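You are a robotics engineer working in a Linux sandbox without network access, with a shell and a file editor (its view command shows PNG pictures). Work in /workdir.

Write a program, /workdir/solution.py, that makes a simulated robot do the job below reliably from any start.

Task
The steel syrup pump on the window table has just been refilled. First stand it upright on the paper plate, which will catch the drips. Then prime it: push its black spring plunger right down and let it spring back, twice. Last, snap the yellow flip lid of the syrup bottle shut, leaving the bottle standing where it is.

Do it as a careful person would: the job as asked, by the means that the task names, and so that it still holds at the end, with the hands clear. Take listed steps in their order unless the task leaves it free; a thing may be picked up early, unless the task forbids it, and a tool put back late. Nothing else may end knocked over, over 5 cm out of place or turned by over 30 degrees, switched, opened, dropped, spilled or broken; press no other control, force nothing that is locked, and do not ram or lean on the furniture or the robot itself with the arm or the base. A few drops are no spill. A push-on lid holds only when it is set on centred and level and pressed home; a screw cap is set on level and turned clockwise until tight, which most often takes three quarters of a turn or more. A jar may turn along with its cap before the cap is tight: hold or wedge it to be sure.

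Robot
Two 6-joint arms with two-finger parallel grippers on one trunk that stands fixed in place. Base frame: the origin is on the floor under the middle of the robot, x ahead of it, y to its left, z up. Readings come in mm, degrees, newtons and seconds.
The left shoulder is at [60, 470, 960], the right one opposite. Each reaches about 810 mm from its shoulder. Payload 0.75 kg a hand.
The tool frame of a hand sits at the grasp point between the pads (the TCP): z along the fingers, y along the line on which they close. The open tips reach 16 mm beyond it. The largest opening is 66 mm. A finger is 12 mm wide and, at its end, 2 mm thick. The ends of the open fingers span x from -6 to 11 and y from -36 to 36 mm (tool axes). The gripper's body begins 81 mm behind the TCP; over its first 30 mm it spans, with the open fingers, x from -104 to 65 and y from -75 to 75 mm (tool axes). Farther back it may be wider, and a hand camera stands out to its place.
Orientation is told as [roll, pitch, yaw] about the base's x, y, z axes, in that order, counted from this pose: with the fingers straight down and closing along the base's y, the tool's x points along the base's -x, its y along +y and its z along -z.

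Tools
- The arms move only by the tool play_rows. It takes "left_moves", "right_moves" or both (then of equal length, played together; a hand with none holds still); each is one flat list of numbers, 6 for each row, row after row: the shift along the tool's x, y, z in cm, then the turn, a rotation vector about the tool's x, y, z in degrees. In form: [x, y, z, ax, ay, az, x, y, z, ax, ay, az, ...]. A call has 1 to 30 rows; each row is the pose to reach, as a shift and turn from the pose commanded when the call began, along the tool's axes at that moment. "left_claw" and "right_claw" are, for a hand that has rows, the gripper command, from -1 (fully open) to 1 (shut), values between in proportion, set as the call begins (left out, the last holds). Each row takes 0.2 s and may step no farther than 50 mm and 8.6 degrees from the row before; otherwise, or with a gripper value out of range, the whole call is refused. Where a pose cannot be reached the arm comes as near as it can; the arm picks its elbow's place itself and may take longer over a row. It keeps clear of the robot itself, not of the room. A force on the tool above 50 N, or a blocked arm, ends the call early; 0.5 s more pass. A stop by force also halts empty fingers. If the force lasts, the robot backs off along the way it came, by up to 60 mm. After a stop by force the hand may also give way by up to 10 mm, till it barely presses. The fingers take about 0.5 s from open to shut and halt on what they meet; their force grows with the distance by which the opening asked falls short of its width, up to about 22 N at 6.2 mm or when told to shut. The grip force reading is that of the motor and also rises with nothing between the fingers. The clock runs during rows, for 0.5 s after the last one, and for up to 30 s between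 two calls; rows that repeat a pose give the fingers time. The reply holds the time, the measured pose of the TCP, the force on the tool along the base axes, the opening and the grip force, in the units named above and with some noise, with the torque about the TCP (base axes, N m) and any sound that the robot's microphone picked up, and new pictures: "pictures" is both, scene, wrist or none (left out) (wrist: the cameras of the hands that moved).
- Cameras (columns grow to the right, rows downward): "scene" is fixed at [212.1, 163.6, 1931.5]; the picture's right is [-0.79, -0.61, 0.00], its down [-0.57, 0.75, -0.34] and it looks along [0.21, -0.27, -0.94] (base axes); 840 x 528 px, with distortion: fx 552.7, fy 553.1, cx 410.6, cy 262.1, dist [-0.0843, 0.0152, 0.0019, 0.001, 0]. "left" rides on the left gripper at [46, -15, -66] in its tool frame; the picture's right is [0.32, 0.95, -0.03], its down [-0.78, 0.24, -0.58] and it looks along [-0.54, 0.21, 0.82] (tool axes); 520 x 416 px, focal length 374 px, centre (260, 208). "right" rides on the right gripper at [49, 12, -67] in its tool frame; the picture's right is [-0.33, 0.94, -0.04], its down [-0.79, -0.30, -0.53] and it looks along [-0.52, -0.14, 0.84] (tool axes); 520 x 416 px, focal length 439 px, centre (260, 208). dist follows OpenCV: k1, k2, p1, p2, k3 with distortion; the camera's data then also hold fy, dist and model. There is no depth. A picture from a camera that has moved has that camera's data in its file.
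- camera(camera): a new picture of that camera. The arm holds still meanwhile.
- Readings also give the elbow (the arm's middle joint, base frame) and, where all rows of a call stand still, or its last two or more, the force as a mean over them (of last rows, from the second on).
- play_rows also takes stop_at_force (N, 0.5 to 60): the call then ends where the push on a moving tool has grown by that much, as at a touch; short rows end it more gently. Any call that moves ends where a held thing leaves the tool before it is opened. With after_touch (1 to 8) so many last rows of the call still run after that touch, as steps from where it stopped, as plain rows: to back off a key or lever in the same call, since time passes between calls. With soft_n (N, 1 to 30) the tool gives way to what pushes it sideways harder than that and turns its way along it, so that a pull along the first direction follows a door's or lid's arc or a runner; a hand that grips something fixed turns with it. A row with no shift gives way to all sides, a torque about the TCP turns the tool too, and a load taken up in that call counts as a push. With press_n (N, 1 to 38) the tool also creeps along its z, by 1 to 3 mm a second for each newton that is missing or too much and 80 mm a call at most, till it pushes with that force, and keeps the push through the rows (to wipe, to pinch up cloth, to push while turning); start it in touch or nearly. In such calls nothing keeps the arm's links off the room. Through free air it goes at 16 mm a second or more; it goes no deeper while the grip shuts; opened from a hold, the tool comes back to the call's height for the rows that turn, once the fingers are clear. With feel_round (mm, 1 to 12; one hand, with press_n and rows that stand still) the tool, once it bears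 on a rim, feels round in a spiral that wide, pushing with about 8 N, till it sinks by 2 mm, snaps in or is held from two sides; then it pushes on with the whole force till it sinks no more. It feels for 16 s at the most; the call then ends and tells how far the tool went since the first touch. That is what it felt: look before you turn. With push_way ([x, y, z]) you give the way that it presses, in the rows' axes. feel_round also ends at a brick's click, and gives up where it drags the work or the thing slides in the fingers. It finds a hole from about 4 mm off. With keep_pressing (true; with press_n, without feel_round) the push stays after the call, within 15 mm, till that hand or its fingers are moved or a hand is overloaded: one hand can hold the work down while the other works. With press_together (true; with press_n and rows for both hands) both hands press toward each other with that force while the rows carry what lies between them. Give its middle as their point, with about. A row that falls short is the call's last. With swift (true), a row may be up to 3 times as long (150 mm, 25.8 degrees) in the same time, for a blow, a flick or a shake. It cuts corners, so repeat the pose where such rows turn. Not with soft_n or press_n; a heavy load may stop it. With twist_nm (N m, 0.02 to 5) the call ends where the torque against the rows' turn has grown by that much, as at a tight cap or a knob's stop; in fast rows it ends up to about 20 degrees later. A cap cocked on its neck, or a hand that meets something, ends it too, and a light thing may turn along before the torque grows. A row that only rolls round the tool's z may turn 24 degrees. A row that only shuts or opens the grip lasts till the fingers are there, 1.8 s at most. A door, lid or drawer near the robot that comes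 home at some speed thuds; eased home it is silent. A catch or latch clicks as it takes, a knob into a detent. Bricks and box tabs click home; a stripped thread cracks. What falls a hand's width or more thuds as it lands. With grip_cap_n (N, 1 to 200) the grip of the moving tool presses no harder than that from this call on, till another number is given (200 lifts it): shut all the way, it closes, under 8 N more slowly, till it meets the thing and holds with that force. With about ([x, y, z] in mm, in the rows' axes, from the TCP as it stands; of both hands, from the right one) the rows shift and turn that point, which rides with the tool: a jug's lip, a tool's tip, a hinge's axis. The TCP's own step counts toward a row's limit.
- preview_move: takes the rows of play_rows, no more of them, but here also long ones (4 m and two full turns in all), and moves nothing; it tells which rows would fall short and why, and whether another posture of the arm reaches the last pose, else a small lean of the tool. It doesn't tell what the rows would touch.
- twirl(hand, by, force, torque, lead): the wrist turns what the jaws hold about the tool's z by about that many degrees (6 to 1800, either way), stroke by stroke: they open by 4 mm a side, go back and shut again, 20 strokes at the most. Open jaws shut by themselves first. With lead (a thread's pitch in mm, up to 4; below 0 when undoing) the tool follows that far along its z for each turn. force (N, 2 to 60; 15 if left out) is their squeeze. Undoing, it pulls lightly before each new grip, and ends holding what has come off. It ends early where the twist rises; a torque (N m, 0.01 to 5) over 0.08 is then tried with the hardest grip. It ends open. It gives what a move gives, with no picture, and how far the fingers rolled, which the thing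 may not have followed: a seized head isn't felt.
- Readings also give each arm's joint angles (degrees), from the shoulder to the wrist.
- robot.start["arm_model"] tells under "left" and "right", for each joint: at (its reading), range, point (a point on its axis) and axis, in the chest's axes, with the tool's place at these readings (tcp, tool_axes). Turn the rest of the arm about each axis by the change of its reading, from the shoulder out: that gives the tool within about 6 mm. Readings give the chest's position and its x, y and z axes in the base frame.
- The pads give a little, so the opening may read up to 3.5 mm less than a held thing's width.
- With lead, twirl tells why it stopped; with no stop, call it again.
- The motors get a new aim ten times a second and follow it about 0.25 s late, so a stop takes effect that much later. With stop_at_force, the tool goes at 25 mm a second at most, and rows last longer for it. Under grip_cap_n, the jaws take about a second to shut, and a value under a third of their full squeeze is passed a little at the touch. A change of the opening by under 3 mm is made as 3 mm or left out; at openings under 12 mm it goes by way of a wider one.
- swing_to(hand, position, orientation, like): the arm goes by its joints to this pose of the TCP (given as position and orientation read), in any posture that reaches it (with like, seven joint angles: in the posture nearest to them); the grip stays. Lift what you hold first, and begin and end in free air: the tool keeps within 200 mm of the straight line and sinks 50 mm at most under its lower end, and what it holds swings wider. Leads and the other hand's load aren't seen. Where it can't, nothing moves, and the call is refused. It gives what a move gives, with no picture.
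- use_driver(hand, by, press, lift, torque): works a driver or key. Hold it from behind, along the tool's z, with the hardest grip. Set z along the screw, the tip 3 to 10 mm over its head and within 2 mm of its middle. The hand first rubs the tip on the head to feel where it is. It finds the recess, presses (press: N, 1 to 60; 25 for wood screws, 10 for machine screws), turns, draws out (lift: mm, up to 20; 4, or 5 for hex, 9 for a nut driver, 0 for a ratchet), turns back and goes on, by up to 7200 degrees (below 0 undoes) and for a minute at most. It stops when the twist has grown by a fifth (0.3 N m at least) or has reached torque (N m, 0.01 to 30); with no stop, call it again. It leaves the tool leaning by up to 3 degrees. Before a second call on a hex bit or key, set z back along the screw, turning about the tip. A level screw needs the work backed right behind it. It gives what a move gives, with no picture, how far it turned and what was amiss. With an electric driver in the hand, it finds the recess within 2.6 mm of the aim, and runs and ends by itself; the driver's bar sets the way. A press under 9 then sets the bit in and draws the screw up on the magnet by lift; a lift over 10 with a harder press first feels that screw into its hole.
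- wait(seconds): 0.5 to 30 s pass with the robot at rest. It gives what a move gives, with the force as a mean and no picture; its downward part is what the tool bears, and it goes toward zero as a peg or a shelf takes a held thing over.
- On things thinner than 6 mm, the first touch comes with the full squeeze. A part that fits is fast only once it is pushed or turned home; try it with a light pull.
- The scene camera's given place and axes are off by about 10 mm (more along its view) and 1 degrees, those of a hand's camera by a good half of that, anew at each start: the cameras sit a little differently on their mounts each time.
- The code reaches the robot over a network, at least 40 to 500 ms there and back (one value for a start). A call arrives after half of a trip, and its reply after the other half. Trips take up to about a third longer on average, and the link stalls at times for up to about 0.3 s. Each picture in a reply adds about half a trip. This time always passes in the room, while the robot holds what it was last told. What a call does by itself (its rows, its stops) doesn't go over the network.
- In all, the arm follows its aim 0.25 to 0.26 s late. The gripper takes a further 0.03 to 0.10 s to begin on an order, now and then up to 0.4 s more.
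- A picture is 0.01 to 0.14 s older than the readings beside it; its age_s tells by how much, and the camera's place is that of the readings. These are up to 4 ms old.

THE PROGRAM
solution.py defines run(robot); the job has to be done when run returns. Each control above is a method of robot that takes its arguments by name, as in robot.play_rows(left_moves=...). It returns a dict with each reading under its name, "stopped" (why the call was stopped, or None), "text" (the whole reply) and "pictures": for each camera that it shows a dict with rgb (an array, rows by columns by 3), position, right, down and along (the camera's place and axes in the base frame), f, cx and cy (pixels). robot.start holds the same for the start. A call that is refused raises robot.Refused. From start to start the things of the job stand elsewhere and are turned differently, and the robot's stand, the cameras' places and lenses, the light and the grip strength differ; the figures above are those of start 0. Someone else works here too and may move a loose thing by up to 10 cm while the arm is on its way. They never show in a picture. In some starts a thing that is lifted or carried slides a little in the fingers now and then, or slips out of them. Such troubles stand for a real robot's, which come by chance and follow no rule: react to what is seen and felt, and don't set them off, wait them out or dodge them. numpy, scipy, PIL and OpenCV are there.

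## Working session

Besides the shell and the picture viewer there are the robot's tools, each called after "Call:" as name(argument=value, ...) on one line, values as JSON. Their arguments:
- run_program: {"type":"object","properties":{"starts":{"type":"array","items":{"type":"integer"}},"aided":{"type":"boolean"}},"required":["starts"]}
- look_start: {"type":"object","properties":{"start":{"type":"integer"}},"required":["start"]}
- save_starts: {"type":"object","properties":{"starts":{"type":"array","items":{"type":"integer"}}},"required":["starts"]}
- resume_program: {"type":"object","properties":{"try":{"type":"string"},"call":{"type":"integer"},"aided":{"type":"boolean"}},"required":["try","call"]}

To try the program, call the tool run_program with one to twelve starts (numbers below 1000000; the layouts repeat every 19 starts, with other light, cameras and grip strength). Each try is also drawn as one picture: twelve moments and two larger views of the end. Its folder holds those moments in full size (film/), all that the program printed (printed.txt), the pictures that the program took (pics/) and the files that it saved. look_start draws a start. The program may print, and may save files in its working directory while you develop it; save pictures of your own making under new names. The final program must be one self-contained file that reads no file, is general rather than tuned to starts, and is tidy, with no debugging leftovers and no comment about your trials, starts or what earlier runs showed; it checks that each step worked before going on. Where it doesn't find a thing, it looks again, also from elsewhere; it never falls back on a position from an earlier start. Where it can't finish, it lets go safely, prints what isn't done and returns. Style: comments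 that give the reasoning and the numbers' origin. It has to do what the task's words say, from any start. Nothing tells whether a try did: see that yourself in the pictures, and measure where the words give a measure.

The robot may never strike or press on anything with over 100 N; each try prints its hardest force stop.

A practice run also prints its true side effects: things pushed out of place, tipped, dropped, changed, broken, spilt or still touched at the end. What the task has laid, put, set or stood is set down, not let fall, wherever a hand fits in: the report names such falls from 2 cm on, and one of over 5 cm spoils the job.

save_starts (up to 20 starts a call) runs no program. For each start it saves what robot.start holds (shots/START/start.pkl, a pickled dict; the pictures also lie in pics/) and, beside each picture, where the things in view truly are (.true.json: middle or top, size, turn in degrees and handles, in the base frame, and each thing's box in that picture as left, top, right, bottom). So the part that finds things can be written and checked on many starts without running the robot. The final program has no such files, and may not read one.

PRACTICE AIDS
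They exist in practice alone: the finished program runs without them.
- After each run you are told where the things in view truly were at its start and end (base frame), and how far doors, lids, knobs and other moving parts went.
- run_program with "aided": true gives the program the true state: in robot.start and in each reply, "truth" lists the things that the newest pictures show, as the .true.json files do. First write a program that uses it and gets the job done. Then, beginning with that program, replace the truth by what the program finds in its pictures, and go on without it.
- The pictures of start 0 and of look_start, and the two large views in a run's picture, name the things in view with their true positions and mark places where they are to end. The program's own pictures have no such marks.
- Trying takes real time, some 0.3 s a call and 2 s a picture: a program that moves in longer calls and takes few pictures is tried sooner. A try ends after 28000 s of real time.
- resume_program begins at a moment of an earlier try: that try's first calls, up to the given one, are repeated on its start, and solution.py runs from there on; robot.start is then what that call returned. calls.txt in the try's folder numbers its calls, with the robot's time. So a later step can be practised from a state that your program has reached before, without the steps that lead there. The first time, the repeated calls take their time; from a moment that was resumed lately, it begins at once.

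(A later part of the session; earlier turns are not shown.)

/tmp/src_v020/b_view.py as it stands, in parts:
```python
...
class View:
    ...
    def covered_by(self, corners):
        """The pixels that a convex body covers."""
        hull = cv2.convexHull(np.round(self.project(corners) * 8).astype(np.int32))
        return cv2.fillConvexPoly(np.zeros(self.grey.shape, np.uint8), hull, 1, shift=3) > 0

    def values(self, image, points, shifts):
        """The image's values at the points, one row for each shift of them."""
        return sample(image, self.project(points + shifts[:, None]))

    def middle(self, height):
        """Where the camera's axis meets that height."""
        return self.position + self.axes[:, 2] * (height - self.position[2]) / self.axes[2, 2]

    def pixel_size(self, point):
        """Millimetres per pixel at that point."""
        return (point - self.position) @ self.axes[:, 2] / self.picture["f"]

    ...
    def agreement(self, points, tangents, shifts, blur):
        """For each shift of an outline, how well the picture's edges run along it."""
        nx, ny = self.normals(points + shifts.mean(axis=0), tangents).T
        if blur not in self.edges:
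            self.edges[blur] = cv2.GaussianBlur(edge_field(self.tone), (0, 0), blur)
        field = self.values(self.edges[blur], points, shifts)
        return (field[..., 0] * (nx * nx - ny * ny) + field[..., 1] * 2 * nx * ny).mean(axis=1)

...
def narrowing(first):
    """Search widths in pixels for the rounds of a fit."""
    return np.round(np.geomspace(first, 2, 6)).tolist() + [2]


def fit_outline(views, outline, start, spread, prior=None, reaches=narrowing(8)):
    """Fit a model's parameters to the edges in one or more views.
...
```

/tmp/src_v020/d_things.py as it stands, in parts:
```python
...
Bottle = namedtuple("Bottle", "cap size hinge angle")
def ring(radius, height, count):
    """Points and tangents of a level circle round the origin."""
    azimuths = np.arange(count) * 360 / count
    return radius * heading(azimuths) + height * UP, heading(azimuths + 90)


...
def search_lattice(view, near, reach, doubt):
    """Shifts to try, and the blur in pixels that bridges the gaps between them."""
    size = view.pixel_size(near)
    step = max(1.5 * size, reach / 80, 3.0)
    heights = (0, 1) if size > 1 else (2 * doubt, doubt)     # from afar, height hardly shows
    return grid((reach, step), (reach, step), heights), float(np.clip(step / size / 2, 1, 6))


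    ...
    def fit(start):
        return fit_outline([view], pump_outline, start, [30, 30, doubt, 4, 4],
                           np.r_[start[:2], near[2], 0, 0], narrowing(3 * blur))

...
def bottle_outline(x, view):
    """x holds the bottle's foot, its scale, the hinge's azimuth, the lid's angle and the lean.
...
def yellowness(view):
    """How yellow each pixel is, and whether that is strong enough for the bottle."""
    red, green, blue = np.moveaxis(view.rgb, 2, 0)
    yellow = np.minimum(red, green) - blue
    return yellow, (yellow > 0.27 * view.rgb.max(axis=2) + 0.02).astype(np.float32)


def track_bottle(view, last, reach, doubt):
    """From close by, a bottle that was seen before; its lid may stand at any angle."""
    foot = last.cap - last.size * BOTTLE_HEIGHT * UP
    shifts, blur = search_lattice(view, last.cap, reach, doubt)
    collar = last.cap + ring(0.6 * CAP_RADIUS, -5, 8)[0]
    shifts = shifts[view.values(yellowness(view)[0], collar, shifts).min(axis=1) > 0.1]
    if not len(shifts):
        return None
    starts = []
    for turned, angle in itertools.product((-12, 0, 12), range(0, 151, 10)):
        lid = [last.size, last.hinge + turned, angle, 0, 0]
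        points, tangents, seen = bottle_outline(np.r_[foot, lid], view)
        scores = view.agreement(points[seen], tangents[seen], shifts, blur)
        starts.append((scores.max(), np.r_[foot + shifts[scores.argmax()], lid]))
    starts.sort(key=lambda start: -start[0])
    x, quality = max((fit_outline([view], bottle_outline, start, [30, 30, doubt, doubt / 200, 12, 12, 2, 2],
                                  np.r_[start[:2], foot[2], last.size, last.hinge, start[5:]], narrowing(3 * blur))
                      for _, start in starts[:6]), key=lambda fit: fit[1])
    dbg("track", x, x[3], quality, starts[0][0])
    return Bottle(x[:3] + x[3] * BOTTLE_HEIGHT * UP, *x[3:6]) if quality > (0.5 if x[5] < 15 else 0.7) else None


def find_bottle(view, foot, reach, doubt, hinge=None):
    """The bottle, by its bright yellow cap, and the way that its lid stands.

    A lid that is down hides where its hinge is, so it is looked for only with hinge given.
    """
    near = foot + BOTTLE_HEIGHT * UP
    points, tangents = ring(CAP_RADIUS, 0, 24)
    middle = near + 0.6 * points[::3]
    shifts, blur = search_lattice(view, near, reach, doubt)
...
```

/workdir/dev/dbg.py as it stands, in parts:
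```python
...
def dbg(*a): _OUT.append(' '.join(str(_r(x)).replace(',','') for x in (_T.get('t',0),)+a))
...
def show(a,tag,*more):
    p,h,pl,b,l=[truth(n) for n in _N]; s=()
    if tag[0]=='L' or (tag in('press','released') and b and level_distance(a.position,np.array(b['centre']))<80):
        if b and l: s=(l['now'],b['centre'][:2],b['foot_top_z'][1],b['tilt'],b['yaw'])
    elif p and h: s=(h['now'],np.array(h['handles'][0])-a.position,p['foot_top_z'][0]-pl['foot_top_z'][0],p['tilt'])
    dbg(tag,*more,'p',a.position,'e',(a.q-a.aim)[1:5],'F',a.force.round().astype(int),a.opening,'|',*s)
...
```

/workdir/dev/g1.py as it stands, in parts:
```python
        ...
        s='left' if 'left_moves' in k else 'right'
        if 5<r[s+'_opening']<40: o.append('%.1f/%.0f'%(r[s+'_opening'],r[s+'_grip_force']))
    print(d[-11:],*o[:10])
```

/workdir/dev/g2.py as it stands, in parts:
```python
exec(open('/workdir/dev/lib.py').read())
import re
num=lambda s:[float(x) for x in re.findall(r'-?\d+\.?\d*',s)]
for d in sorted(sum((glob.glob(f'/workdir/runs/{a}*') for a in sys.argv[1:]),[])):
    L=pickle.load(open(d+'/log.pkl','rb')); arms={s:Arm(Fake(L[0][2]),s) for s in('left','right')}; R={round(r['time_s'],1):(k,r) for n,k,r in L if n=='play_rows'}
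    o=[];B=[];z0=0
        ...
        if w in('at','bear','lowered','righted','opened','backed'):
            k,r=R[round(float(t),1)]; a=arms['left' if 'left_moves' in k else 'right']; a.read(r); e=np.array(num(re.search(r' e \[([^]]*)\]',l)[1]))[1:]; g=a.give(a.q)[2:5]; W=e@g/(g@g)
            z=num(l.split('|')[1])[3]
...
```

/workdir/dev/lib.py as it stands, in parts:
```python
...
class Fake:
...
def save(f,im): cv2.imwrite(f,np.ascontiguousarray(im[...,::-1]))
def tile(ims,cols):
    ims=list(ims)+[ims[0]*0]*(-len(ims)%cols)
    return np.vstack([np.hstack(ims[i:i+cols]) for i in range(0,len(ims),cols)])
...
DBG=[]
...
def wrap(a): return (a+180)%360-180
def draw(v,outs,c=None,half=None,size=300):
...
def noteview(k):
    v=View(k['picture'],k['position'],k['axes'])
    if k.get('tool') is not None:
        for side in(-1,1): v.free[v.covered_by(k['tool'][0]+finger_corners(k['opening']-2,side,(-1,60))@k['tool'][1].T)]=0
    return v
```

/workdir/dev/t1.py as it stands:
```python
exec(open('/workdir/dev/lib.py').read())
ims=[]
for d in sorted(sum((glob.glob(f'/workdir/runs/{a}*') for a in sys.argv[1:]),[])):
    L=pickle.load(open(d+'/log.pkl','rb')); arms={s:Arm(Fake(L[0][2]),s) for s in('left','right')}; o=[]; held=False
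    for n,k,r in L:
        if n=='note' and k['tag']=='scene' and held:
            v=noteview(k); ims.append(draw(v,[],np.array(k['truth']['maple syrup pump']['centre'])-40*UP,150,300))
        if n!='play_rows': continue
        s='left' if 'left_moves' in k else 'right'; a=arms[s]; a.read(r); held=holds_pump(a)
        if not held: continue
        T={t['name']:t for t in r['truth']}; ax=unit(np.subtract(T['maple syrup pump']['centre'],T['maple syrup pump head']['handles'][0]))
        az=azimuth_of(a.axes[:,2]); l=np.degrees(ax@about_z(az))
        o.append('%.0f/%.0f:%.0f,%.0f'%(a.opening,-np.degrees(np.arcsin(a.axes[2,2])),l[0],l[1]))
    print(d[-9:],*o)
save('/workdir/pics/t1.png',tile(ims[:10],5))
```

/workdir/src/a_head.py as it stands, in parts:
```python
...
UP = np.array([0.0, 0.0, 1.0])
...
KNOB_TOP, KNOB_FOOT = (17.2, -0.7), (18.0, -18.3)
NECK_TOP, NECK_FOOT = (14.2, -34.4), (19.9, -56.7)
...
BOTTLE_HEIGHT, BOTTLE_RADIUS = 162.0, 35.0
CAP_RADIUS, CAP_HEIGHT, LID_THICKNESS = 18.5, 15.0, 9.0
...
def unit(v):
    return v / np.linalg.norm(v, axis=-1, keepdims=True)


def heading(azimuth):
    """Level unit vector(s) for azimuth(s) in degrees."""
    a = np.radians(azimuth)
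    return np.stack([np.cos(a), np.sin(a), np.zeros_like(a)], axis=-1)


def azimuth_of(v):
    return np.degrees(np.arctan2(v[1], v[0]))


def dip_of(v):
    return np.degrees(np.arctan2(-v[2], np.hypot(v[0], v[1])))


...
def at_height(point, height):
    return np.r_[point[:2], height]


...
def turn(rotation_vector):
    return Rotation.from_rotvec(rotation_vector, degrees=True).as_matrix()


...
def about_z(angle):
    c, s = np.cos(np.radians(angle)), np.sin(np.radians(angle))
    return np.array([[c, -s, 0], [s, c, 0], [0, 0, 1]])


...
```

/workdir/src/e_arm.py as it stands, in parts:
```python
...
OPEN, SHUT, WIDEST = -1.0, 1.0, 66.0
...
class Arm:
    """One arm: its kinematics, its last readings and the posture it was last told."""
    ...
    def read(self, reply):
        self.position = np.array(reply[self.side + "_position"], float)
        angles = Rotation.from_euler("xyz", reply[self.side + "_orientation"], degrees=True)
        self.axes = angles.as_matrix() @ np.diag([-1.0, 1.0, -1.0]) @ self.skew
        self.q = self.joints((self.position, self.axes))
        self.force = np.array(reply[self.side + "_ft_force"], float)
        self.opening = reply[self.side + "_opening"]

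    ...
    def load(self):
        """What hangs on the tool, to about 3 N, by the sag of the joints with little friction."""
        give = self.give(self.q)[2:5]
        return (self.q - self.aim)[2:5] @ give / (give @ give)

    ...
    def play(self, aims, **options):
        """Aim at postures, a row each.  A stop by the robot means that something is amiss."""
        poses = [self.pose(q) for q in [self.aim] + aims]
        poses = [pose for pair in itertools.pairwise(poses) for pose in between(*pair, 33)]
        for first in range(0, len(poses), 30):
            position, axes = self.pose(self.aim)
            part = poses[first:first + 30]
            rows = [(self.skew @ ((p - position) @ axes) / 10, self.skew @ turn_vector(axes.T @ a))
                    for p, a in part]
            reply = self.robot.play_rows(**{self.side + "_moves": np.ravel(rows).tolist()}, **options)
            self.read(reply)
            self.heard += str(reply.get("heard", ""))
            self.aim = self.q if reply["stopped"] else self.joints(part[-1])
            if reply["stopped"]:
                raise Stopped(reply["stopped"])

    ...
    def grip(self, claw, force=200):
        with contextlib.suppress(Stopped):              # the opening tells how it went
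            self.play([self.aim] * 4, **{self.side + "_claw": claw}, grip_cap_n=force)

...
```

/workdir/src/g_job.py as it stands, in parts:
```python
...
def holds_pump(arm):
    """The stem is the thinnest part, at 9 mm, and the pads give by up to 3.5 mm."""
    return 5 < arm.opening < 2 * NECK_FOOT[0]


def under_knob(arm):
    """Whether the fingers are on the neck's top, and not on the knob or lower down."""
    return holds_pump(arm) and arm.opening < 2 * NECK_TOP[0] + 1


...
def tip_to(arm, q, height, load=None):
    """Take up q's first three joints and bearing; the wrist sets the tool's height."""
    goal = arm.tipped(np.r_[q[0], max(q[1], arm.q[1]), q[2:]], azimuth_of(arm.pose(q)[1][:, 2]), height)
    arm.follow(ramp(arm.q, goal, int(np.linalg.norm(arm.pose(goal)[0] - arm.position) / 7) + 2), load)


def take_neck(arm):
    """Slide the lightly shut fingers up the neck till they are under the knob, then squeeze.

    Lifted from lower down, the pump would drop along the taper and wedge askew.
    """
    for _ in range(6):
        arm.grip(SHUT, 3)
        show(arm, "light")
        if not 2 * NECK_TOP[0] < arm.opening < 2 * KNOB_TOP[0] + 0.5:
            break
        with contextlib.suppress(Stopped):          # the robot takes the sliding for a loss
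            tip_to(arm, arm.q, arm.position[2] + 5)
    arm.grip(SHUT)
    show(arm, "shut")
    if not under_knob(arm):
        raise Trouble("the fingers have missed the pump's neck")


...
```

Call:
run_program(starts=[18,26,27,28,29,30,31,32], aided=true)

```text
start 18: the program ran to its end; ended at 88 s after 42 calls; force stops 0; side effects: none; picture: runs/025_start18/film.png
truly, at the start (base frame, mm): maple syrup pump middle [518.0, -313.0, 875.0], turned 12.0 degrees; paper plate middle [587.0, -98.0, 785.0], turned 7.0 degrees; maple syrup pump head middle [523.0, -334.0, 999.0], slid to -0.0 (shut 0.0, open 13.0); cane syrup bottle flip lid middle [419.0, -13.0, 946.0], turned to 109.0 degrees (shut 0.0, open 150.0); cane syrup bottle middle [393.0, -11.0, 852.0], turned -95.0 degrees
truly, at the end (base frame, mm): maple syrup pump middle [577.0, -79.0, 882.0], turned 27.0 degrees; paper plate middle [587.0, -98.0, 785.0], turned 7.0 degrees; maple syrup pump head middle [587.0, -99.0, 1006.0], slid to -0.0 (shut 0.0, open 13.0); cane syrup bottle flip lid middle [419.0, -13.0, 946.0], turned to 109.0 degrees (shut 0.0, open 150.0)
truly, parts that move: maple syrup pump head slides from 0 (shut) to 13 (open) mm: -0 at the start, -0 to -0 on the way, -0 at the end; cane syrup bottle flip lid turns from 0 (shut) to 150 (open) degrees: 109 at the start, 109 to 109 on the way, 109 at the end

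start 26: the program ran to its end; ended at 100 s after 41 calls; force stops 0; side effects: none; picture: runs/025_start26/film.png
truly, at the start (base frame, mm): maple syrup pump middle [525.0, -275.0, 864.0], turned -8.0 degrees; paper plate middle [573.0, -57.0, 774.0], turned 176.0 degrees; maple syrup pump head middle [522.0, -296.0, 987.0], slid to -0.0 (shut 0.0, open 13.0); cane syrup bottle flip lid middle [404.0, 20.0, 934.0], turned to 130.7 degrees (shut 0.0, open 150.0); cane syrup bottle middle [371.0, 21.0, 842.0], turned -91.0 degrees
truly, at the end (base frame, mm): maple syrup pump middle [551.0, -46.0, 871.0], turned 22.0 degrees; paper plate middle [574.0, -57.0, 774.0], turned 176.0 degrees; maple syrup pump head middle [559.0, -66.0, 994.0], slid to -0.0 (shut 0.0, open 13.0); cane syrup bottle flip lid middle [404.0, 20.0, 934.0], turned to 130.8 degrees (shut 0.0, open 150.0)
truly, parts that move: maple syrup pump head slides from 0 (shut) to 13 (open) mm: -0 at the start, -0 to -0 on the way, -0 at the end; cane syrup bottle flip lid turns from 0 (shut) to 150 (open) degrees: 130.7 at the start, 130.7 to 130.8 on the way, 130.8 at the end

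start 27: the program ran to its end; ended at 100 s after 44 calls; force stops 0; side effects: none; picture: runs/025_start27/film.png
truly, at the start (base frame, mm): maple syrup pump middle [569.0, -107.0, 871.0], turned 167.0 degrees; paper plate middle [584.0, 116.0, 781.0], turned -140.0 degrees; maple syrup pump head middle [574.0, -86.0, 995.0], slid to -0.0 (shut 0.0, open 13.0); cane syrup bottle flip lid middle [418.0, 183.0, 959.0], turned to 133.7 degrees (shut 0.0, open 150.0); cane syrup bottle middle [381.0, 181.0, 859.0], turned -87.0 degrees
truly, at the end (base frame, mm): maple syrup pump middle [572.0, 96.0, 879.0], turned 159.0 degrees; paper plate middle [584.0, 116.0, 781.0], turned -140.0 degrees; maple syrup pump head middle [580.0, 117.0, 1002.0], slid to -0.0 (shut 0.0, open 13.0); cane syrup bottle flip lid middle [418.0, 183.0, 959.0], turned to 133.8 degrees (shut 0.0, open 150.0); cane syrup bottle middle [381.0, 181.0, 859.0], turned -87.0 degrees
truly, parts that move: maple syrup pump head slides from 0 (shut) to 13 (open) mm: -0 at the start, -0 to -0 on the way, -0 at the end; cane syrup bottle flip lid turns from 0 (shut) to 150 (open) degrees: 133.7 at the start, 133.7 to 133.8 on the way, 133.8 at the end

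start 28: the program ran to its end; ended at 102 s after 44 calls; force stops 0; side effects: none; picture: runs/025_start28/film.png
truly, at the start (base frame, mm): maple syrup pump middle [509.0, -142.0, 871.0], turned 78.0 degrees; paper plate middle [574.0, 82.0, 781.0], turned -102.0 degrees; maple syrup pump head middle [531.0, -147.0, 994.0], slid to -0.0 (shut 0.0, open 13.0); cane syrup bottle flip lid middle [403.0, 176.0, 952.0], turned to 123.1 degrees (shut 0.0, open 150.0); cane syrup bottle middle [370.0, 179.0, 854.0], turned -95.0 degrees
truly, at the end (base frame, mm): maple syrup pump middle [554.0, 83.0, 878.0], turned 78.0 degrees; paper plate middle [574.0, 82.0, 781.0], turned -102.0 degrees; maple syrup pump head middle [576.0, 78.0, 1001.0], slid to -0.0 (shut 0.0, open 13.0); cane syrup bottle flip lid middle [403.0, 176.0, 952.0], turned to 123.2 degrees (shut 0.0, open 150.0); cane syrup bottle middle [370.0, 179.0, 854.0], turned -95.0 degrees
truly, parts that move: maple syrup pump head slides from 0 (shut) to 13 (open) mm: -0 at the start, -0 to -0 on the way, -0 at the end; cane syrup bottle flip lid turns from 0 (shut) to 150 (open) degrees: 123.1 at the start, 123.1 to 123.2 on the way, 123.2 at the end

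start 29: the program ran to its end; ended at 222 s after 100 calls; force stops 0; side effects: none; picture: runs/025_start29/film.png
truly, at the start (base frame, mm): maple syrup pump middle [270.0, -948.0, 863.0], turned 118.0 degrees; paper plate middle [449.0, -851.0, 773.0], turned -135.0 degrees; maple syrup pump head middle [289.0, -938.0, 987.0], slid to -0.0 (shut 0.0, open 13.0); cane syrup bottle flip lid middle [410.0, -657.0, 950.0], turned to 109.6 degrees (shut 0.0, open 150.0); cane syrup bottle middle [392.0, -634.0, 847.0], turned -141.0 degrees
truly, at the end (base frame, mm): maple syrup pump middle [424.0, -866.0, 870.0], turned 134.0 degrees; paper plate middle [449.0, -851.0, 773.0], turned -135.0 degrees; maple syrup pump head middle [440.0, -850.0, 994.0], slid to -0.0 (shut 0.0, open 13.0); cane syrup bottle flip lid middle [410.0, -657.0, 950.0], turned to 109.6 degrees (shut 0.0, open 150.0); cane syrup bottle middle [392.0, -634.0, 847.0], turned -141.0 degrees
truly, parts that move: maple syrup pump head slides from 0 (shut) to 13 (open) mm: -0 at the start, -0 to -0 on the way, -0 at the end; cane syrup bottle flip lid turns from 0 (shut) to 150 (open) degrees: 109.6 at the start, 109.6 to 109.6 on the way, 109.6 at the end
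Trying to stand the pump on the plate: the fingers have missed the pump's neck.
Trying to stand the pump on the plate: the fingers have missed the pump's neck.

start 30: the program ran to its end; ended at 219 s after 105 calls; force stops 0; side effects: none; picture: runs/025_start30/film.png
truly, at the start (base frame, mm): maple syrup pump middle [523.0, -259.0, 879.0], turned -125.0 degrees; paper plate middle [553.0, -24.0, 789.0], turned -169.0 degrees; maple syrup pump head middle [505.0, -246.0, 1002.0], slid to -0.0 (shut 0.0, open 13.0); cane syrup bottle flip lid middle [398.0, 54.0, 976.0], turned to 115.6 degrees (shut 0.0, open 150.0); cane syrup bottle middle [365.0, 56.0, 868.0], turned -93.0 degrees
truly, at the end (base frame, mm): maple syrup pump middle [570.0, -42.0, 885.0], turned -125.0 degrees; paper plate middle [554.0, -23.0, 788.0], turned -169.0 degrees; maple syrup pump head middle [552.0, -29.0, 1009.0], slid to -0.0 (shut 0.0, open 13.0); cane syrup bottle flip lid middle [398.0, 54.0, 976.0], turned to 115.7 degrees (shut 0.0, open 150.0)
truly, parts that move: maple syrup pump head slides from 0 (shut) to 13 (open) mm: -0 at the start, -0 to -0 on the way, -0 at the end; cane syrup bottle flip lid turns from 0 (shut) to 150 (open) degrees: 115.6 at the start, 115.6 to 115.7 on the way, 115.7 at the end
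Trying to stand the pump on the plate: the fingers have missed the pump's neck.
Trying to stand the pump on the plate: the fingers have missed the pump's neck.

start 31: the program ran to its end; ended at 91 s after 41 calls; force stops 0; side effects: none; picture: runs/025_start31/film.png
truly, at the start (base frame, mm): maple syrup pump middle [539.0, -416.0, 863.0], turned 150.0 degrees; paper plate middle [618.0, -212.0, 773.0], turned -34.0 degrees; maple syrup pump head middle [550.0, -397.0, 986.0], slid to -0.0 (shut 0.0, open 13.0); cane syrup bottle flip lid middle [461.0, -104.0, 941.0], turned to 139.8 degrees (shut 0.0, open 150.0); cane syrup bottle middle [425.0, -100.0, 846.0], turned -96.0 degrees
truly, at the end (base frame, mm): maple syrup pump middle [610.0, -235.0, 870.0], turned 155.0 degrees; paper plate middle [618.0, -211.0, 772.0], turned -34.0 degrees; maple syrup pump head middle [619.0, -215.0, 993.0], slid to -0.0 (shut 0.0, open 13.0); cane syrup bottle flip lid middle [461.0, -104.0, 941.0], turned to 139.8 degrees (shut 0.0, open 150.0)
truly, parts that move: maple syrup pump head slides from 0 (shut) to 13 (open) mm: -0 at the start, -0 to -0 on the way, -0 at the end; cane syrup bottle flip lid turns from 0 (shut) to 150 (open) degrees: 139.8 at the start, 139.8 to 139.8 on the way, 139.8 at the end

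start 32: the program ran to its end; ended at 185 s after 71 calls; force stops 0; side effects: none; picture: runs/025_start32/film.png
truly, at the start (base frame, mm): maple syrup pump middle [605.0, -370.0, 860.0], turned 83.0 degrees; paper plate middle [672.0, -159.0, 770.0], turned -78.0 degrees; maple syrup pump head middle [627.0, -372.0, 984.0], slid to -0.0 (shut 0.0, open 13.0); cane syrup bottle flip lid middle [520.0, -66.0, 956.0], turned to 116.8 degrees (shut 0.0, open 150.0)
truly, at the end (base frame, mm): maple syrup pump middle [641.0, -166.0, 867.0], turned 83.0 degrees; paper plate middle [669.0, -159.0, 770.0], turned -78.0 degrees; maple syrup pump head middle [663.0, -168.0, 991.0], slid to -0.0 (shut 0.0, open 13.0); cane syrup bottle flip lid middle [520.0, -66.0, 956.0], turned to 116.9 degrees (shut 0.0, open 150.0)
truly, parts that move: maple syrup pump head slides from 0 (shut) to 13 (open) mm: -0 at the start, -0 to -0 on the way, -0 at the end; cane syrup bottle flip lid turns from 0 (shut) to 150 (open) degrees: 116.8 at the start, 116.8 to 116.9 on the way, 116.9 at the end
```

```bash
cd /workdir; python dev/sum.py 025
```

```text
025_start18 carry r h33-45 tilt2 F29 e2.1 rel2>0 err [-1 -1] arm [7 3] out79 seen25/75 | q0.73
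025_start26 carry r h30-43 tilt4 F26 e2.1 rel6>2 err [-20  -3] arm [5 1] out83 seen21/87 | q0.76
025_start27 carry r h36-48 tilt1 F40 e4.0 rel0>0 err [0 3] arm [ 6 -1] out77 seen25/76 | q0.71
025_start28 carry r h32-45 tilt2 F42 e2.4 rel3>0 err [-2 -4] arm [ 6 -1] out80 seen20/80 | q0.69
025_start29 carry rrr h35-40 tilt2 F24 e1.9 rel0>0 err [-6 -4] arm [ 7 -1] out72 seen26/75 | q0.69
      63.3 TROUBLE the fingers have missed the pump's neck
      132.3 TROUBLE the fingers have missed the pump's neck
025_start30 carry rrr h33-45 tilt4 F32 e2.0 rel1>3 err [-6 -1] arm [ 8 -1] out76 seen24/79 | q0.69
      66.5 TROUBLE the fingers have missed the pump's neck
      126.6 TROUBLE the fingers have missed the pump's neck
025_start31 carry r h33-41 tilt1 F26 e1.8 rel3>0 err [-1 -3] arm [ 7 -2] out75 seen25/75 | q0.75
025_start32 carry rr h33-57 tilt6 F32 e2.7 rel8>5 rel4>1 err [-11  -5] arm [ 5 -2] out74 seen28/73 | q0.72
```

```bash
cd /workdir && for s in 29 30; do grep -E "^[0-9.]+ (at|light|shut|grip|skew) " runs/025_start$s/dbg.txt | sed -E 's/ p \[[^]]* ([0-9.]+)\]/ z \1/; s/ F \[[^]]*\]//' | cut -c1-110 | head -24; echo; done; grep -E "^[0-9.]+ (on|carried|lowered|righted|opened|grip) " runs/025_start32/dbg.txt | cut -c1-140 | head -8; python dev/t1.py 025_start32
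```

```text
10.2 grip plan 11 ['right' 38.76 [23 12 7.74] 23.76 [-55.8 21.4 116.0 152.3 53.0 18.3]]
23.8 skew right [-1.9 -2.4 -0.0] [0.1 3.0 0.3]
29.1 skew right [0.29 -1.13 0.68] [1.0 3.6 1.1]
33.9 at z 953.7 e [0.12 0.73 -0.3 -0.05] 65.9 | -0.0 [-9.2 -7.6 43.3] 0.0 0
37.7 light z 953.9 e [0.36 0.54 0.53 -0.01] 31.5 | -0.0 [-9.3 -5.8 43.1] 0.0 0
40.9 light z 958.3 e [-0.0 -0.0 -0.0 -0.0] 29.1 | -0.0 [-10.2 -5.1 38.7] 0.0 0
43.0 light z 959.4 e [0.0 0.0 0.0 0.0] 28.9 | -0.0 [-10.5 -4.9 37.6] 0.0 0
45.5 light z 960.1 e [-0.04 0.07 -0.43 -1.25] 29.3 | -0.0 [-10.1 -4.4 36.9] 0.0 0
48.1 light z 961.1 e [0.3 0.23 -0.53 -1.2] 29.6 | -0.0 [-10.3 -5.2 35.9] 0.0 0
50.7 light z 961.7 e [0.63 0.23 -0.85 -1.55] 29.8 | -0.0 [-11.4 -5.0 35.3] 0.0 0
53.2 shut z 962.2 e [1.01 0.29 -1.41 -1.57] 29.8 | -0.0 [-11.3 -5.3 34.8] 0.0 0
77.5 grip plan 11 ['right' 38.71 [23 12 7.74] 23.71 [-52.8 18.0 118.9 152.3 48.7 17.4]]
91.3 skew right [-0.34 1.04 -0.0] [0.8 3.1 0.2]
96.5 skew right [0.39 -0.82 0.88] [1.9 3.4 0.8]
101.5 at z 952.6 e [-0.79 0.51 -0.5 -0.06] 65.9 | -0.0 [-8.6 -9.1 44.4] 0.0 0
105.3 light z 951.9 e [-0.56 0.39 0.18 -0.15] 32.5 | -0.0 [-8.3 -6.6 45.1] 0.0 0
108.2 light z 956.9 e [0.0 0.0 0.0 -0.0] 29.8 | -0.0 [-9.3 -6.1 40.1] 0.0 0
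111.0 light z 959.4 e [0.01 -0.07 -0.19 -0.11] 28.7 | -0.0 [-9.7 -6.2 37.6] 0.0 0
113.6 light z 959.8 e [0.22 -0.05 -0.39 -0.92] 28.7 | -0.0 [-9.9 -5.4 37.2] 0.0 0
116.1 light z 960.3 e [0.43 0.04 -1.25 -1.28] 28.5 | -0.0 [-10.4 -5.9 36.7] 0.0 0
119.2 light z 961.9 e [0.87 0.25 -1.15 -0.7] 30.0 | -0.0 [-10.2 -5.7 35.1] 0.0 0
122.3 shut z 966.6 e [1.0 0.3 -0.84 -0.43] 30.8 | -0.0 [-12.1 -5.2 30.4] 0.0 0
146.6 grip plan 11 ['right' 38.71 [23 12 7.74] 23.71 [-52.3 18.0 119.3 154.1 48.9 16.4]]
160.6 skew right [-0.36 0.85 -0.0] [1.7 3.1 -0.0]

13.1 grip plan 10 ['right' 39.23 [23 12 6.42] 24.23 [33.8 45.5 70.5 144.3 33.3 31.6]]
21.9 skew right [-0.49 -0.67 -0.0] [-0.16 0.09 -0.81]
26.9 skew right [-0.85 -0.5 -0.91] [-1.26 -0.17 -1.54]
33.6 at z 973.4 e [-0.23 0.31 -0.25 0.12] 65.9 | -0.0 [-5.6 -4.8 39.6] 0.0 0
37.4 light z 974.0 e [-0.25 0.31 0.08 0.09] 32.0 | -0.0 [-5.7 -5.5 39.0] 0.0 0
40.6 light z 978.3 e [0.0 -0.0 0.0 -0.0] 29.6 | -0.0 [-6.5 -6.5 34.7] 0.0 0
43.7 light z 981.3 e [-0.08 -0.01 -0.83 -0.57] 28.5 | -0.0 [-6.5 -6.7 31.7] 0.0 0
46.3 light z 981.9 e [0.07 0.04 -0.94 -1.48] 28.9 | -0.0 [-6.1 -6.2 31.1] 0.0 0
48.9 light z 982.7 e [0.47 0.22 -1.12 -1.22] 29.2 | -0.0 [-5.7 -6.6 30.3] 0.0 0
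52.1 light z 983.7 e [0.88 0.28 -0.83 -1.35] 30.0 | -0.0 [-5.9 -7.1 29.3] 0.0 0
54.7 shut z 984.9 e [0.91 0.57 -1.03 -1.82] 29.6 | -0.0 [-5.1 -6.1 29.1] -1.0 1
76.8 grip plan 10 ['right' 39.19 [23 12 7.01] 24.19 [34.4 39.1 78.6 142.8 36.0 33.9]]
85.1 skew right [0.72 0.26 -0.0] [-1.12 0.2 -0.88]
90.5 skew right [-0.37 0.0 -0.26] [-1.43 -0.08 -1.07]
95.2 at z 974.2 e [-0.78 0.52 0.04 -0.25] 65.5 | -0.0 [-4.5 -6.4 38.8] 0.0 0
99.0 light z 974.1 e [-0.65 0.45 0.22 -0.15] 32.0 | -0.0 [-5.2 -6.1 38.9] 0.0 0
102.0 light z 978.5 e [0.0 -0.0 -0.0 0.0] 29.6 | -0.0 [-6.1 -7.2 34.5] 0.0 0
104.6 light z 981.1 e [-0.0 0.03 0.02 0.01] 28.9 | -0.0 [-6.0 -7.3 31.9] 0.0 0
107.3 light z 981.4 e [0.2 -0.02 -0.95 -0.62] 28.9 | -0.0 [-6.1 -7.5 31.6] 0.0 0
109.9 light z 982.0 e [0.44 0.22 -0.62 -1.07] 29.2 | -0.0 [-6.3 -7.9 31.0] 0.0 0
112.6 light z 982.4 e [0.77 0.27 -1.11 -1.29] 29.6 | -0.0 [-6.1 -7.6 30.6] 0.0 0
115.7 shut z 986.4 e [0.9 0.37 -0.85 -1.18] 30.4 | -0.0 [-6.8 -8.2 26.6] -1.0 1
136.9 grip plan 10 ['right' 39.22 [23 12 7.74] 24.22 [34.3 38.8 79.2 142.5 36.3 33.5]]
145.2 skew right [0.32 0.08 -0.0] [-1.38 0.11 -0.8]

17.4 on plate 218.82 224.99
17.4 grip plan 20 ['right' 39.24 [23 12 7.74] 24.24 [23.4 35.8 88.1 154.8 38.7 20.7]]
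88.7 carried [-23.0 0.4 214.0] [-4.7 -4.3 -46.2] 40.02 [24.3 37.5 83.5 148.4 33.7 27.0]
93.4 lowered p [656.3 -137.5 976.2] e [1.94 1.42 -0.62 -1.47] F [-25 -11 -10] 27.0 | -0.0 [0.7 -17.5 30.8] 4.0 8
99.1 righted p [646.1 -142.1 974.0] e [1.56 -0.69 -0.64 -0.52] F [18 8 -6] 27.3 | -0.0 [-1.1 -17.9 31.0] 5.0 5
101.1 opened p [646.3 -142.9 973.0] e [1.61 -0.53 0.01 -0.46] F [16 8 -7] 66.1 | -0.0 [-16.3 -27.1 29.0] 7.0 0
117.4 on plate 39.43 61.8
117.4 grip plan 12 ['right' 38.58 [15 12 7.74] 24.38 [24.5 37.2 84.1 149.4 34.5 26.3]]
5_start32 30/14:0,0 29/13:0,0 29/13:0,0 29/13:0,0 29/13:0,0 29/12:0,0 29/12:0,0 29/11:0,0 29/11:0,0 29/10:-0,-0 29/10:0,0 30/9:-0,-0 29/9:-0,-1 27/-3:3,0 27/-3:3,0 27/-2:-3,1 27/-1:-3,1 27/-1:-4,1 27/0:-5,1 27/0:-5,2 27/1:-6,1 27/3:-8,2 27/3:-8,2 27/3:-8,2 27/3:-5,1 30/14:0,-0 28/12:0,0 28/12:0,-0 28/12:0,0 27/-0:-1,-1 27/-1:-0,-0 27/2:-4,1 27/2:-4,1 27/2:-5,1 27/2:-1,0
```

```bash
cd /workdir && cat > dev/t4.py <<'E'
exec(open('/workdir/dev/lib.py').read())
for d in sorted(sum((glob.glob(f'/workdir/runs/{a}*') for a in sys.argv[1:]),[])):
    L=pickle.load(open(d+'/log.pkl','rb')); arms={s:Arm(Fake(L[0][2]),s) for s in('left','right')}; H=[]
    for n,k,r in L:
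        if n=='note' and k['tag']=='hand' and 20<k['opening']<36 and H:
            v=noteview(k); p,ax=k['tool']; off=dip_of(ax[:,2])-H[-1][0]; R=about_z(azimuth_of(ax[:,2]))
            x,q=max((fit_outline([v],pump_outline,np.r_[p+32*UP+dx*ax[:,2],t*ax[:2,1]],[8,8,8,6,6],None,narrowing(24)) for dx in(-5,0,4) for t in(-6,0,4)),key=lambda f:f[1])
            print(d[-11:],'dip %.0f %.0f'%(H[0][0]+off,H[-1][0]+off),'tilt %.0f %.0f %.1f'%(H[0][1],H[1][1],H[-1][1]),'cam %.1f'%np.degrees(-turn(np.r_[x[3:],0])[:,2]@R[:,0]),'top %.0f'%((x[:3]-p)@R[:,0]),'grip %.0f'%H[-1][2]); H=[]
        if n!='play_rows': continue
        s='left' if 'left_moves' in k else 'right'; a=arms[s]; a.read(r); T={t['name']:t for t in r['truth']}
        if not holds_pump(a) or 'paper plate' not in T and False: continue
        if T['maple syrup pump']['foot_top_z'][0]<795: continue
        ax=unit(np.subtract(T['maple syrup pump']['centre'],T['maple syrup pump head']['handles'][0]))
        H.append((dip_of(a.axes[:,2]),np.degrees(ax@heading(azimuth_of(a.axes[:,2]))),r[s+'_grip_force']))
E
python dev/t4.py 022 024 025
```

```text
022_start12 dip -3 -1 tilt 2 1 0.0 cam -3.1 top -2 grip 32
/022_start5 dip -4 6 tilt 1 0 -7.3 cam -9.0 top 0 grip 33
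/022_start6 dip -3 -2 tilt -0 -0 -1.6 cam -1.3 top -3 grip 27
/022_start7 dip -6 5 tilt 6 5 -5.9 cam -4.1 top -5 grip 29
024_start15 dip -2 -2 tilt 1 -0 -0.4 cam 0.3 top -4 grip 26
024_start16 dip -3 -2 tilt -1 -1 -2.9 cam -2.2 top -3 grip 26
024_start17 dip -3 -2 tilt 1 1 -1.1 cam -0.9 top -4 grip 28
024_start19 dip -3 -1 tilt 1 1 -1.2 cam -1.6 top -4 grip 24
024_start20 dip -3 -3 tilt 1 0 -0.8 cam -2.1 top -2 grip 19
024_start21 dip -3 -2 tilt -1 -1 -2.6 cam -2.9 top -4 grip 22
024_start22 dip -3 -2 tilt 0 0 -2.6 cam -4.3 top -0 grip 32
024_start23 dip -3 -2 tilt 0 1 -1.7 cam -4.2 top -2 grip 26
024_start24 dip -4 -2 tilt -0 -0 -2.3 cam -4.9 top -2 grip 29
024_start25 dip -4 -2 tilt -1 -1 -2.0 cam -1.7 top -3 grip 30
/024_start7 dip -4 -1 tilt 12 0 -2.5 cam -0.5 top -4 grip 31
025_start18 dip -3 -2 tilt -0 0 -1.8 cam -3.5 top -3 grip 28
025_start26 dip -3 -1 tilt -2 -2 -4.0 cam -1.6 top -2 grip 27
025_start27 dip -3 -1 tilt -0 -0 -1.3 cam -2.3 top -2 grip 30
025_start28 dip -3 -2 tilt 0 0 -1.3 cam -2.0 top -2 grip 25
025_start29 dip -3 -1 tilt -0 -1 -2.5 cam -0.1 top -4 grip 22
025_start30 dip -5 -2 tilt 3 0 -4.2 cam -4.2 top -6 grip 23
025_start31 dip -3 -2 tilt 0 1 -0.9 cam -3.4 top -2 grip 29
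025_start32 dip -4 -1 tilt 3 3 -4.1 cam -6.4 top 6 grip 32
025_start32 dip -2 -3 tilt -1 -0 -0.3 cam 1.9 top -5 grip 28
```

```bash
cd /workdir && python - <<'E'
p='src/g_job.py'; s=open(p).read()
s=s.replace("arm.opening < 2 * NECK_TOP[0] + 1\n","arm.opening < 2 * NECK_TOP[0] + 2\n")
s=s.replace('''    for _ in range(6):
        arm.grip(SHUT, 3)
        show(arm, "light")
        if not 2 * NECK_TOP[0] < arm.opening < 2 * KNOB_TOP[0] + 0.5:
            break
        with contextlib.suppress(Stopped):          # the robot takes the sliding for a loss
            tip_to(arm, arm.q, arm.position[2] + 5)
    arm.grip(SHUT)
''','''    last = WIDEST
    for _ in range(4):
        arm.grip(SHUT, 3)
        show(arm, "light")
        # Any farther, and the knob would wedge the light grip open again.
        if not 2 * NECK_TOP[0] + 1 < arm.opening <= last:
            break
        last = arm.opening
        with contextlib.suppress(Stopped):          # the robot takes the sliding for a loss
            tip_to(arm, arm.q, arm.position[2] + 5)
    arm.grip(SHUT)
''')
open(p,'w').write(s)
E
cat > dev/v6.py <<'E'
# track_bottle on all hand views of the lid step
exec(open('/workdir/dev/lib.py').read())
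import time
np.set_printoptions(precision=0,legacy='1.25')
ims=[]; rng=np.random.default_rng(int(os.environ.get('SEED',0))); S={0:[],1:[],2:[]}
for a in sorted(sum((glob.glob(f'/workdir/runs/{a}*') for a in sys.argv[1:]),[])):
    L=pickle.load(open(f'{a}/log.pkl','rb')); last=None
    for k in [k for n,k,o in L if n=='note' and k['tag']=='hand']:
        b,l=k['truth']['cane syrup bottle'],k['truth']['cane syrup bottle flip lid']
        if not b or not l: continue
        cap=np.r_[b['centre'][:2],b['foot_top_z'][1]]; v=noteview(k); dist=np.linalg.norm(v.position-cap)
        if np.linalg.norm(v.middle(cap[2])-cap)>75 or dist>300: continue
        first=dist>200
        if first or last is None: last=Bottle(at_height(cap,b['foot_top_z'][0]+162)+rng.normal(0,5,3),1.0,azimuth_of(l['axis'])-90+rng.normal(0,7),l['now']+rng.normal(0,10))
        DBG.clear(); t0=time.time(); r=track_bottle(v,last,70 if first else 30,16 if first else 3)
        if not DBG: print(a,k['t'],'none'); continue
        d=DBG[-1]; x=d[1]; e=(x[:3]+x[3]*162*UP-cap)
        row=np.r_[e@v.axes,100*(x[3]-b['size'][2]/162),wrap(x[4]-azimuth_of(l['axis'])+90),x[5]-l['now'],100*d[3]]
        S[0 if first else 1 if l['now']>60 else 2].append(row)
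        if abs(row[3])>10 or abs(row[4])>12 or abs(row[5])>15 or r is None:
            print(a[-11:],k['t'],'FAR' if first else '',row,'size %.2f true angle %.0f'%(x[3],l['now']),r is not None)
            P,_,seen=bottle_outline(x,v); ims.append(draw(v,[P[seen]],cap+10*UP,55,260))
        last=r or last
for k,E in S.items(): print(k,len(E),'mean',np.mean(E,0),'std',np.std(E,0),'minq',np.min(E,0)[-1].round())
if ims: save('/workdir/pics/v6.png',tile(ims[-15:],min(5,len(ims))))
E
python dev/v6.py 017 018 019 020
```

```text
/017_start1 152.0 FAR [   5.    5.   -1.   -2.    1. -145.   92.] size 1.00 true angle 149 True
/017_start1 154.9  [   2.    4.    1.   -3.    0. -147.   86.] size 1.00 true angle 149 True
/019_start9 180.1 FAR [  24.   23.    9.   -7.    5. -118.   85.] size 0.96 true angle 123 True
/019_start9 183.3 FAR [  30.   27.    8.   -7.   13. -124.   82.] size 0.95 true angle 123 True
020_start10 187.3 FAR [ -16.   29.    6.   -2.    4. -104.   95.] size 1.01 true angle 110 True
020_start10 194.7  [-19.  20.  10.  -6.   2.   3.  69.] size 0.98 true angle 110 False
020_start11 188.4 FAR [ -42.   48.    9.  -21.   -4. -117.   60.] size 0.90 true angle 116 True
020_start11 195.8 FAR [ -41.   51.   12.  -21.   -4. -116.   60.] size 0.90 true angle 116 True
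020_start11 211.6 FAR [ -42.   49.   13.  -21.    1. -111.   61.] size 0.90 true angle 116 True
020_start11 215.6  [ -37.   39.   18.  -21.    2. -110.   36.] size 0.90 true angle 116 False
020_start11 246.7  [-29.  37.  22. -21.   1. -24.  47.] size 0.89 true angle 26 False
020_start11 270.0  [-29.  36.  22. -21.   1.   3.  49.] size 0.89 true angle -0 False
020_start13 168.3 FAR [  -4.   11.   -3.   -5.   -5. -117.   85.] size 1.04 true angle 117 True
020_start13 171.8  [  -3.    7.    1.   -6.   -6. -120.   88.] size 1.03 true angle 117 True
0 25 mean [ -5.   9.   2.  -4.  -1. -39.  85.] std [17. 20.  6.  7.  4. 55. 10.] minq 60.0
1 21 mean [ -2.   4.   4.  -3.  -1. -18.  83.] std [12. 11.  7.  5.  3. 45. 12.] minq 36.0
2 36 mean [ 0.  2.  1. -2. -1. -4. 77.] std [10.  9.  8.  6.  4.  6. 12.] minq 47.0
```

View /workdir/pics/v6.png

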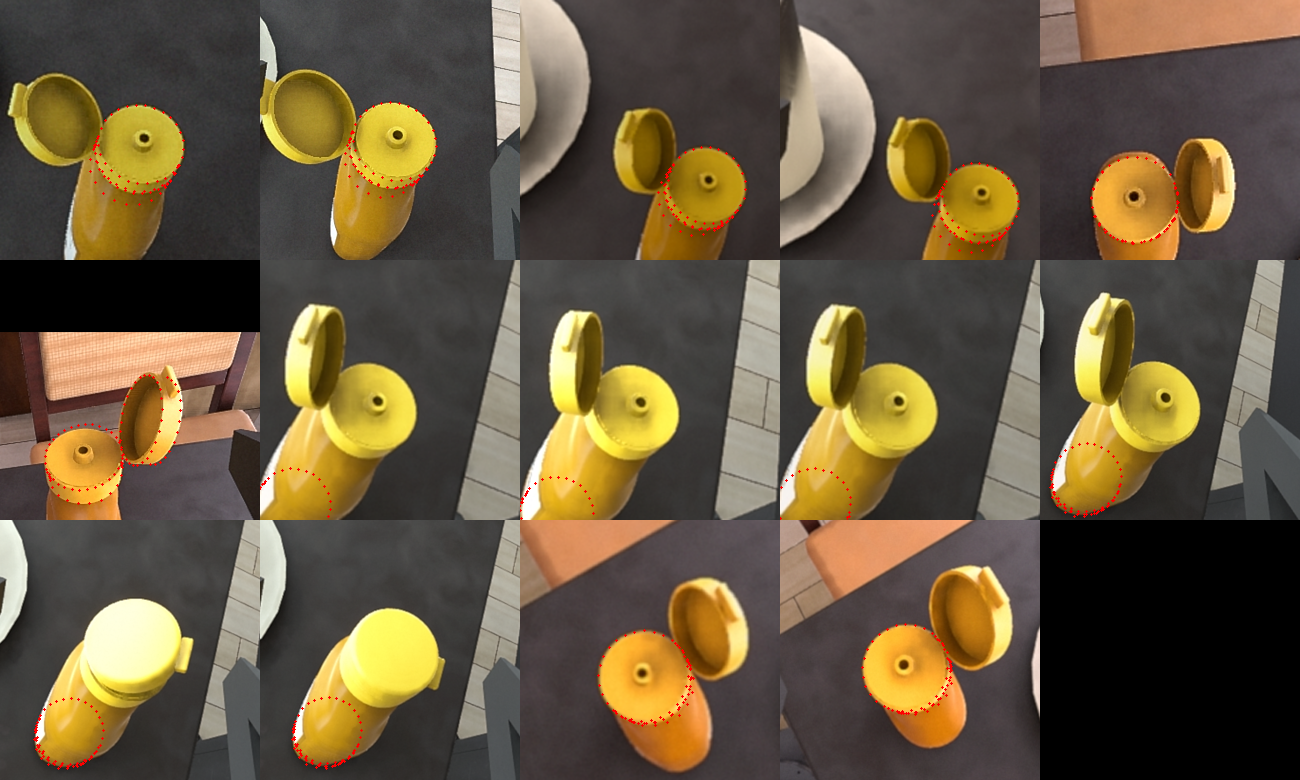

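```bash
cd /workdir && python - <<'E'
p='src/d_things.py'; s=open(p).read()
a=s.index('def track_bottle')
s=s[:a]+'''def fit_bottle(view, starts, cap, prior, spread, blur):
    """Fit the likeliest of some guesses; cap is a place where the cap's hue is to be seen.

    prior(start) gives the expected parameters.  Returns the bottle, its quality and its merit.
    """
    yellow, strong = yellowness(view)
    middle = ring(0.6 * CAP_RADIUS, 0, 8)[0]
    # The lid has the cap's hue; the amber body lies about 0.15 further toward red.
    red, green, blue = np.moveaxis(view.rgb, 2, 0)
    hue = (green - blue) / np.maximum(red - blue, 0.02)
    hue -= np.median(view.values(hue, middle, cap[None]))
    capness = np.where(strong, np.clip(2.2 + 25 * hue, -1, 1), -1) * view.free

    def merit(x):
        """The model should cover what has the cap's hue, with its outline along edges.

        Lid and cap have the same size; the cap is the brighter of the two.
        """
        outline, along, seen = bottle_outline(x, view)
        top = outline[:32].mean(axis=0)
        covered = view.covered_by(outline[:-56]) | view.covered_by(outline[-56:])
        area = capness[covered].sum() * view.pixel_size(cap) ** 2 / (np.pi * CAP_RADIUS ** 2)
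        return (0.5 * area + view.agreement(outline[seen], along[seen], np.zeros((1, 3)), blur)[0]
                + 2 * view.values(yellow, middle, top[None]).mean())

    x, quality = max((fit_outline([view], bottle_outline, start, spread, prior(start), narrowing(3 * blur))
                      for start in sorted(starts, key=merit)[-6:]), key=lambda fit: merit(fit[0]))
    dbg("bottle", x, x[3], quality, merit(x))
    return Bottle(x[:3] + x[3] * BOTTLE_HEIGHT * UP, *x[3:6]), quality, merit(x)


def track_bottle(view, last, reach, doubt):
    """From close by, a bottle that was seen before; its lid may stand at any angle."""
    foot = last.cap - last.size * BOTTLE_HEIGHT * UP
    shifts, blur = search_lattice(view, last.cap, reach, doubt)
    yellow = yellowness(view)[0]
    collar = last.cap + ring(0.6 * CAP_RADIUS, -5, 8)[0]
    shifts = shifts[view.values(yellow, collar, shifts).min(axis=1) > 0.1]
    if not len(shifts):
        return None

    def merit(x, share):
        """A shut lid is a mere circle, which also fits a bare cap: the longer outline wins."""
        points, _, seen = bottle_outline(x, view)
        covered = view.covered_by(points[:-56]) | view.covered_by(points[-56:])
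        area = np.where(yellow > 0.05, 1, -3)[covered].sum() * view.pixel_size(points[0]) ** 2
        return share + 0.4 * area / (np.pi * (x[3] * CAP_RADIUS) ** 2)

    starts = []
    for grown, turned, angle in itertools.product((-doubt, 0, doubt), (-10, 0, 10), range(0, 151, 10)):
        lid = [last.size + grown / 100, last.hinge + turned, angle, 0, 0]
        guess = last.cap - lid[0] * BOTTLE_HEIGHT * UP
        points, tangents, seen = bottle_outline(np.r_[guess, lid], view)
        scores = view.agreement(points[seen], tangents[seen], shifts, blur)
        starts.append((np.r_[guess + shifts[scores.argmax()], lid], scores.max()))
    starts.sort(key=lambda start: merit(*start))
    x, quality = max((fit_outline([view], bottle_outline, start, [30, 30, doubt, doubt / 150, 12, 12, 2, 2],
                                  np.r_[start[:2], foot[2], last.size, last.hinge, start[5:]], narrowing(3 * blur))
                      for start, _ in starts[-8:]), key=lambda fit: merit(*fit))
    dbg("track", x, x[3], quality, merit(x, quality))
    return Bottle(x[:3] + x[3] * BOTTLE_HEIGHT * UP, *x[3:6]) if quality > (0.5 if x[5] < 15 else 0.65) else None


'''+s[s.index('def find_bottle'):]
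s=s[:s.index('def fit_bottle')]+s[s.index('def track_bottle'):]
open(p,'w').write(s)
E
sed -i 's/16 if first else 3/10 if first else 3/' dev/v6.py; time python dev/v6.py 017 018 019 020
```

```text
0 25 mean [-0.  3.  1. -2. -2. -1. 89.] std [11. 13.  5.  4.  3.  3.  4.] minq 80.0
1 21 mean [-0.  2.  3. -2. -1.  0. 86.] std [9. 8. 6. 3. 3. 2. 6.] minq 73.0
2 36 mean [ 2.  1.  0. -1. -0. -2. 78.] std [ 7.  4.  5.  3.  4.  5. 10.] minq 62.0
real	1m11.156s
user	1m11.210s
sys	0m0.508s
```

```bash
cd /workdir && python - <<'E'
s=open('dev/v6.py').read()
s=s.replace("        last=r or last\n","""        if r and first: F=(v.position,r)
        elif r and F:
            d1=np.linalg.norm(F[0]-F[1].cap); d2=np.linalg.norm(v.position-r.cap); u=unit(r.cap-v.position); step=np.linalg.norm(r.cap-F[0])-d2
            Z.append([b['size'][2]/162,r.size,step/(d1/F[1].size-d2/r.size),np.hypot(*np.subtract(l['hinge'] if 'hinge' in l else [0,0,0],b['centre'])[:2])/18.5]); F=None
        last=r or last
""").replace("ims=[];","Z=[];F=None;ims=[];")
s+="Z=np.array(Z); print((100*Z.T[:3]).round()); print((100*(Z[:,1:3]-Z[:,:1])).mean(0).tolist(),(100*(Z[:,1:3]-Z[:,:1])).std(0).tolist())\n"
open('dev/v6.py','w').write(s)
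E
SEED=1 python dev/v6.py 017 018 019 020
```

```text
0 25 mean [-0.  3.  3. -1. -2. -1. 88.] std [11. 13.  6.  3.  3.  3.  4.] minq 79.0
1 21 mean [-0.  2.  4. -1. -1.  0. 87.] std [9. 8. 6. 3. 3. 3. 7.] minq 68.0
2 36 mean [ 2.  0.  1. -0.  0. -3. 78.] std [ 7.  4.  6.  3.  4.  4. 10.] minq 63.0
[[102. 107.  99. 107. 107.  96.  96.  97. 102. 104. 104. 110. 103. 109.  98. 107. 107.  96. 101.  97.]
 [101. 105. 101. 109. 102.  92.  92.  99.  96.  98. 100. 109. 106. 106. 102. 107. 106.  97.  97. 101.]
 [108. 105. 100. 110. 110.  97.  97.  95. 102. 123. 102. 107. 105. 112.  99. 112. 108.  98. 105.  97.]]
[-1.2845535505205934, 1.8940190476419942] [3.2966281265302877, 4.468486565743649]
```

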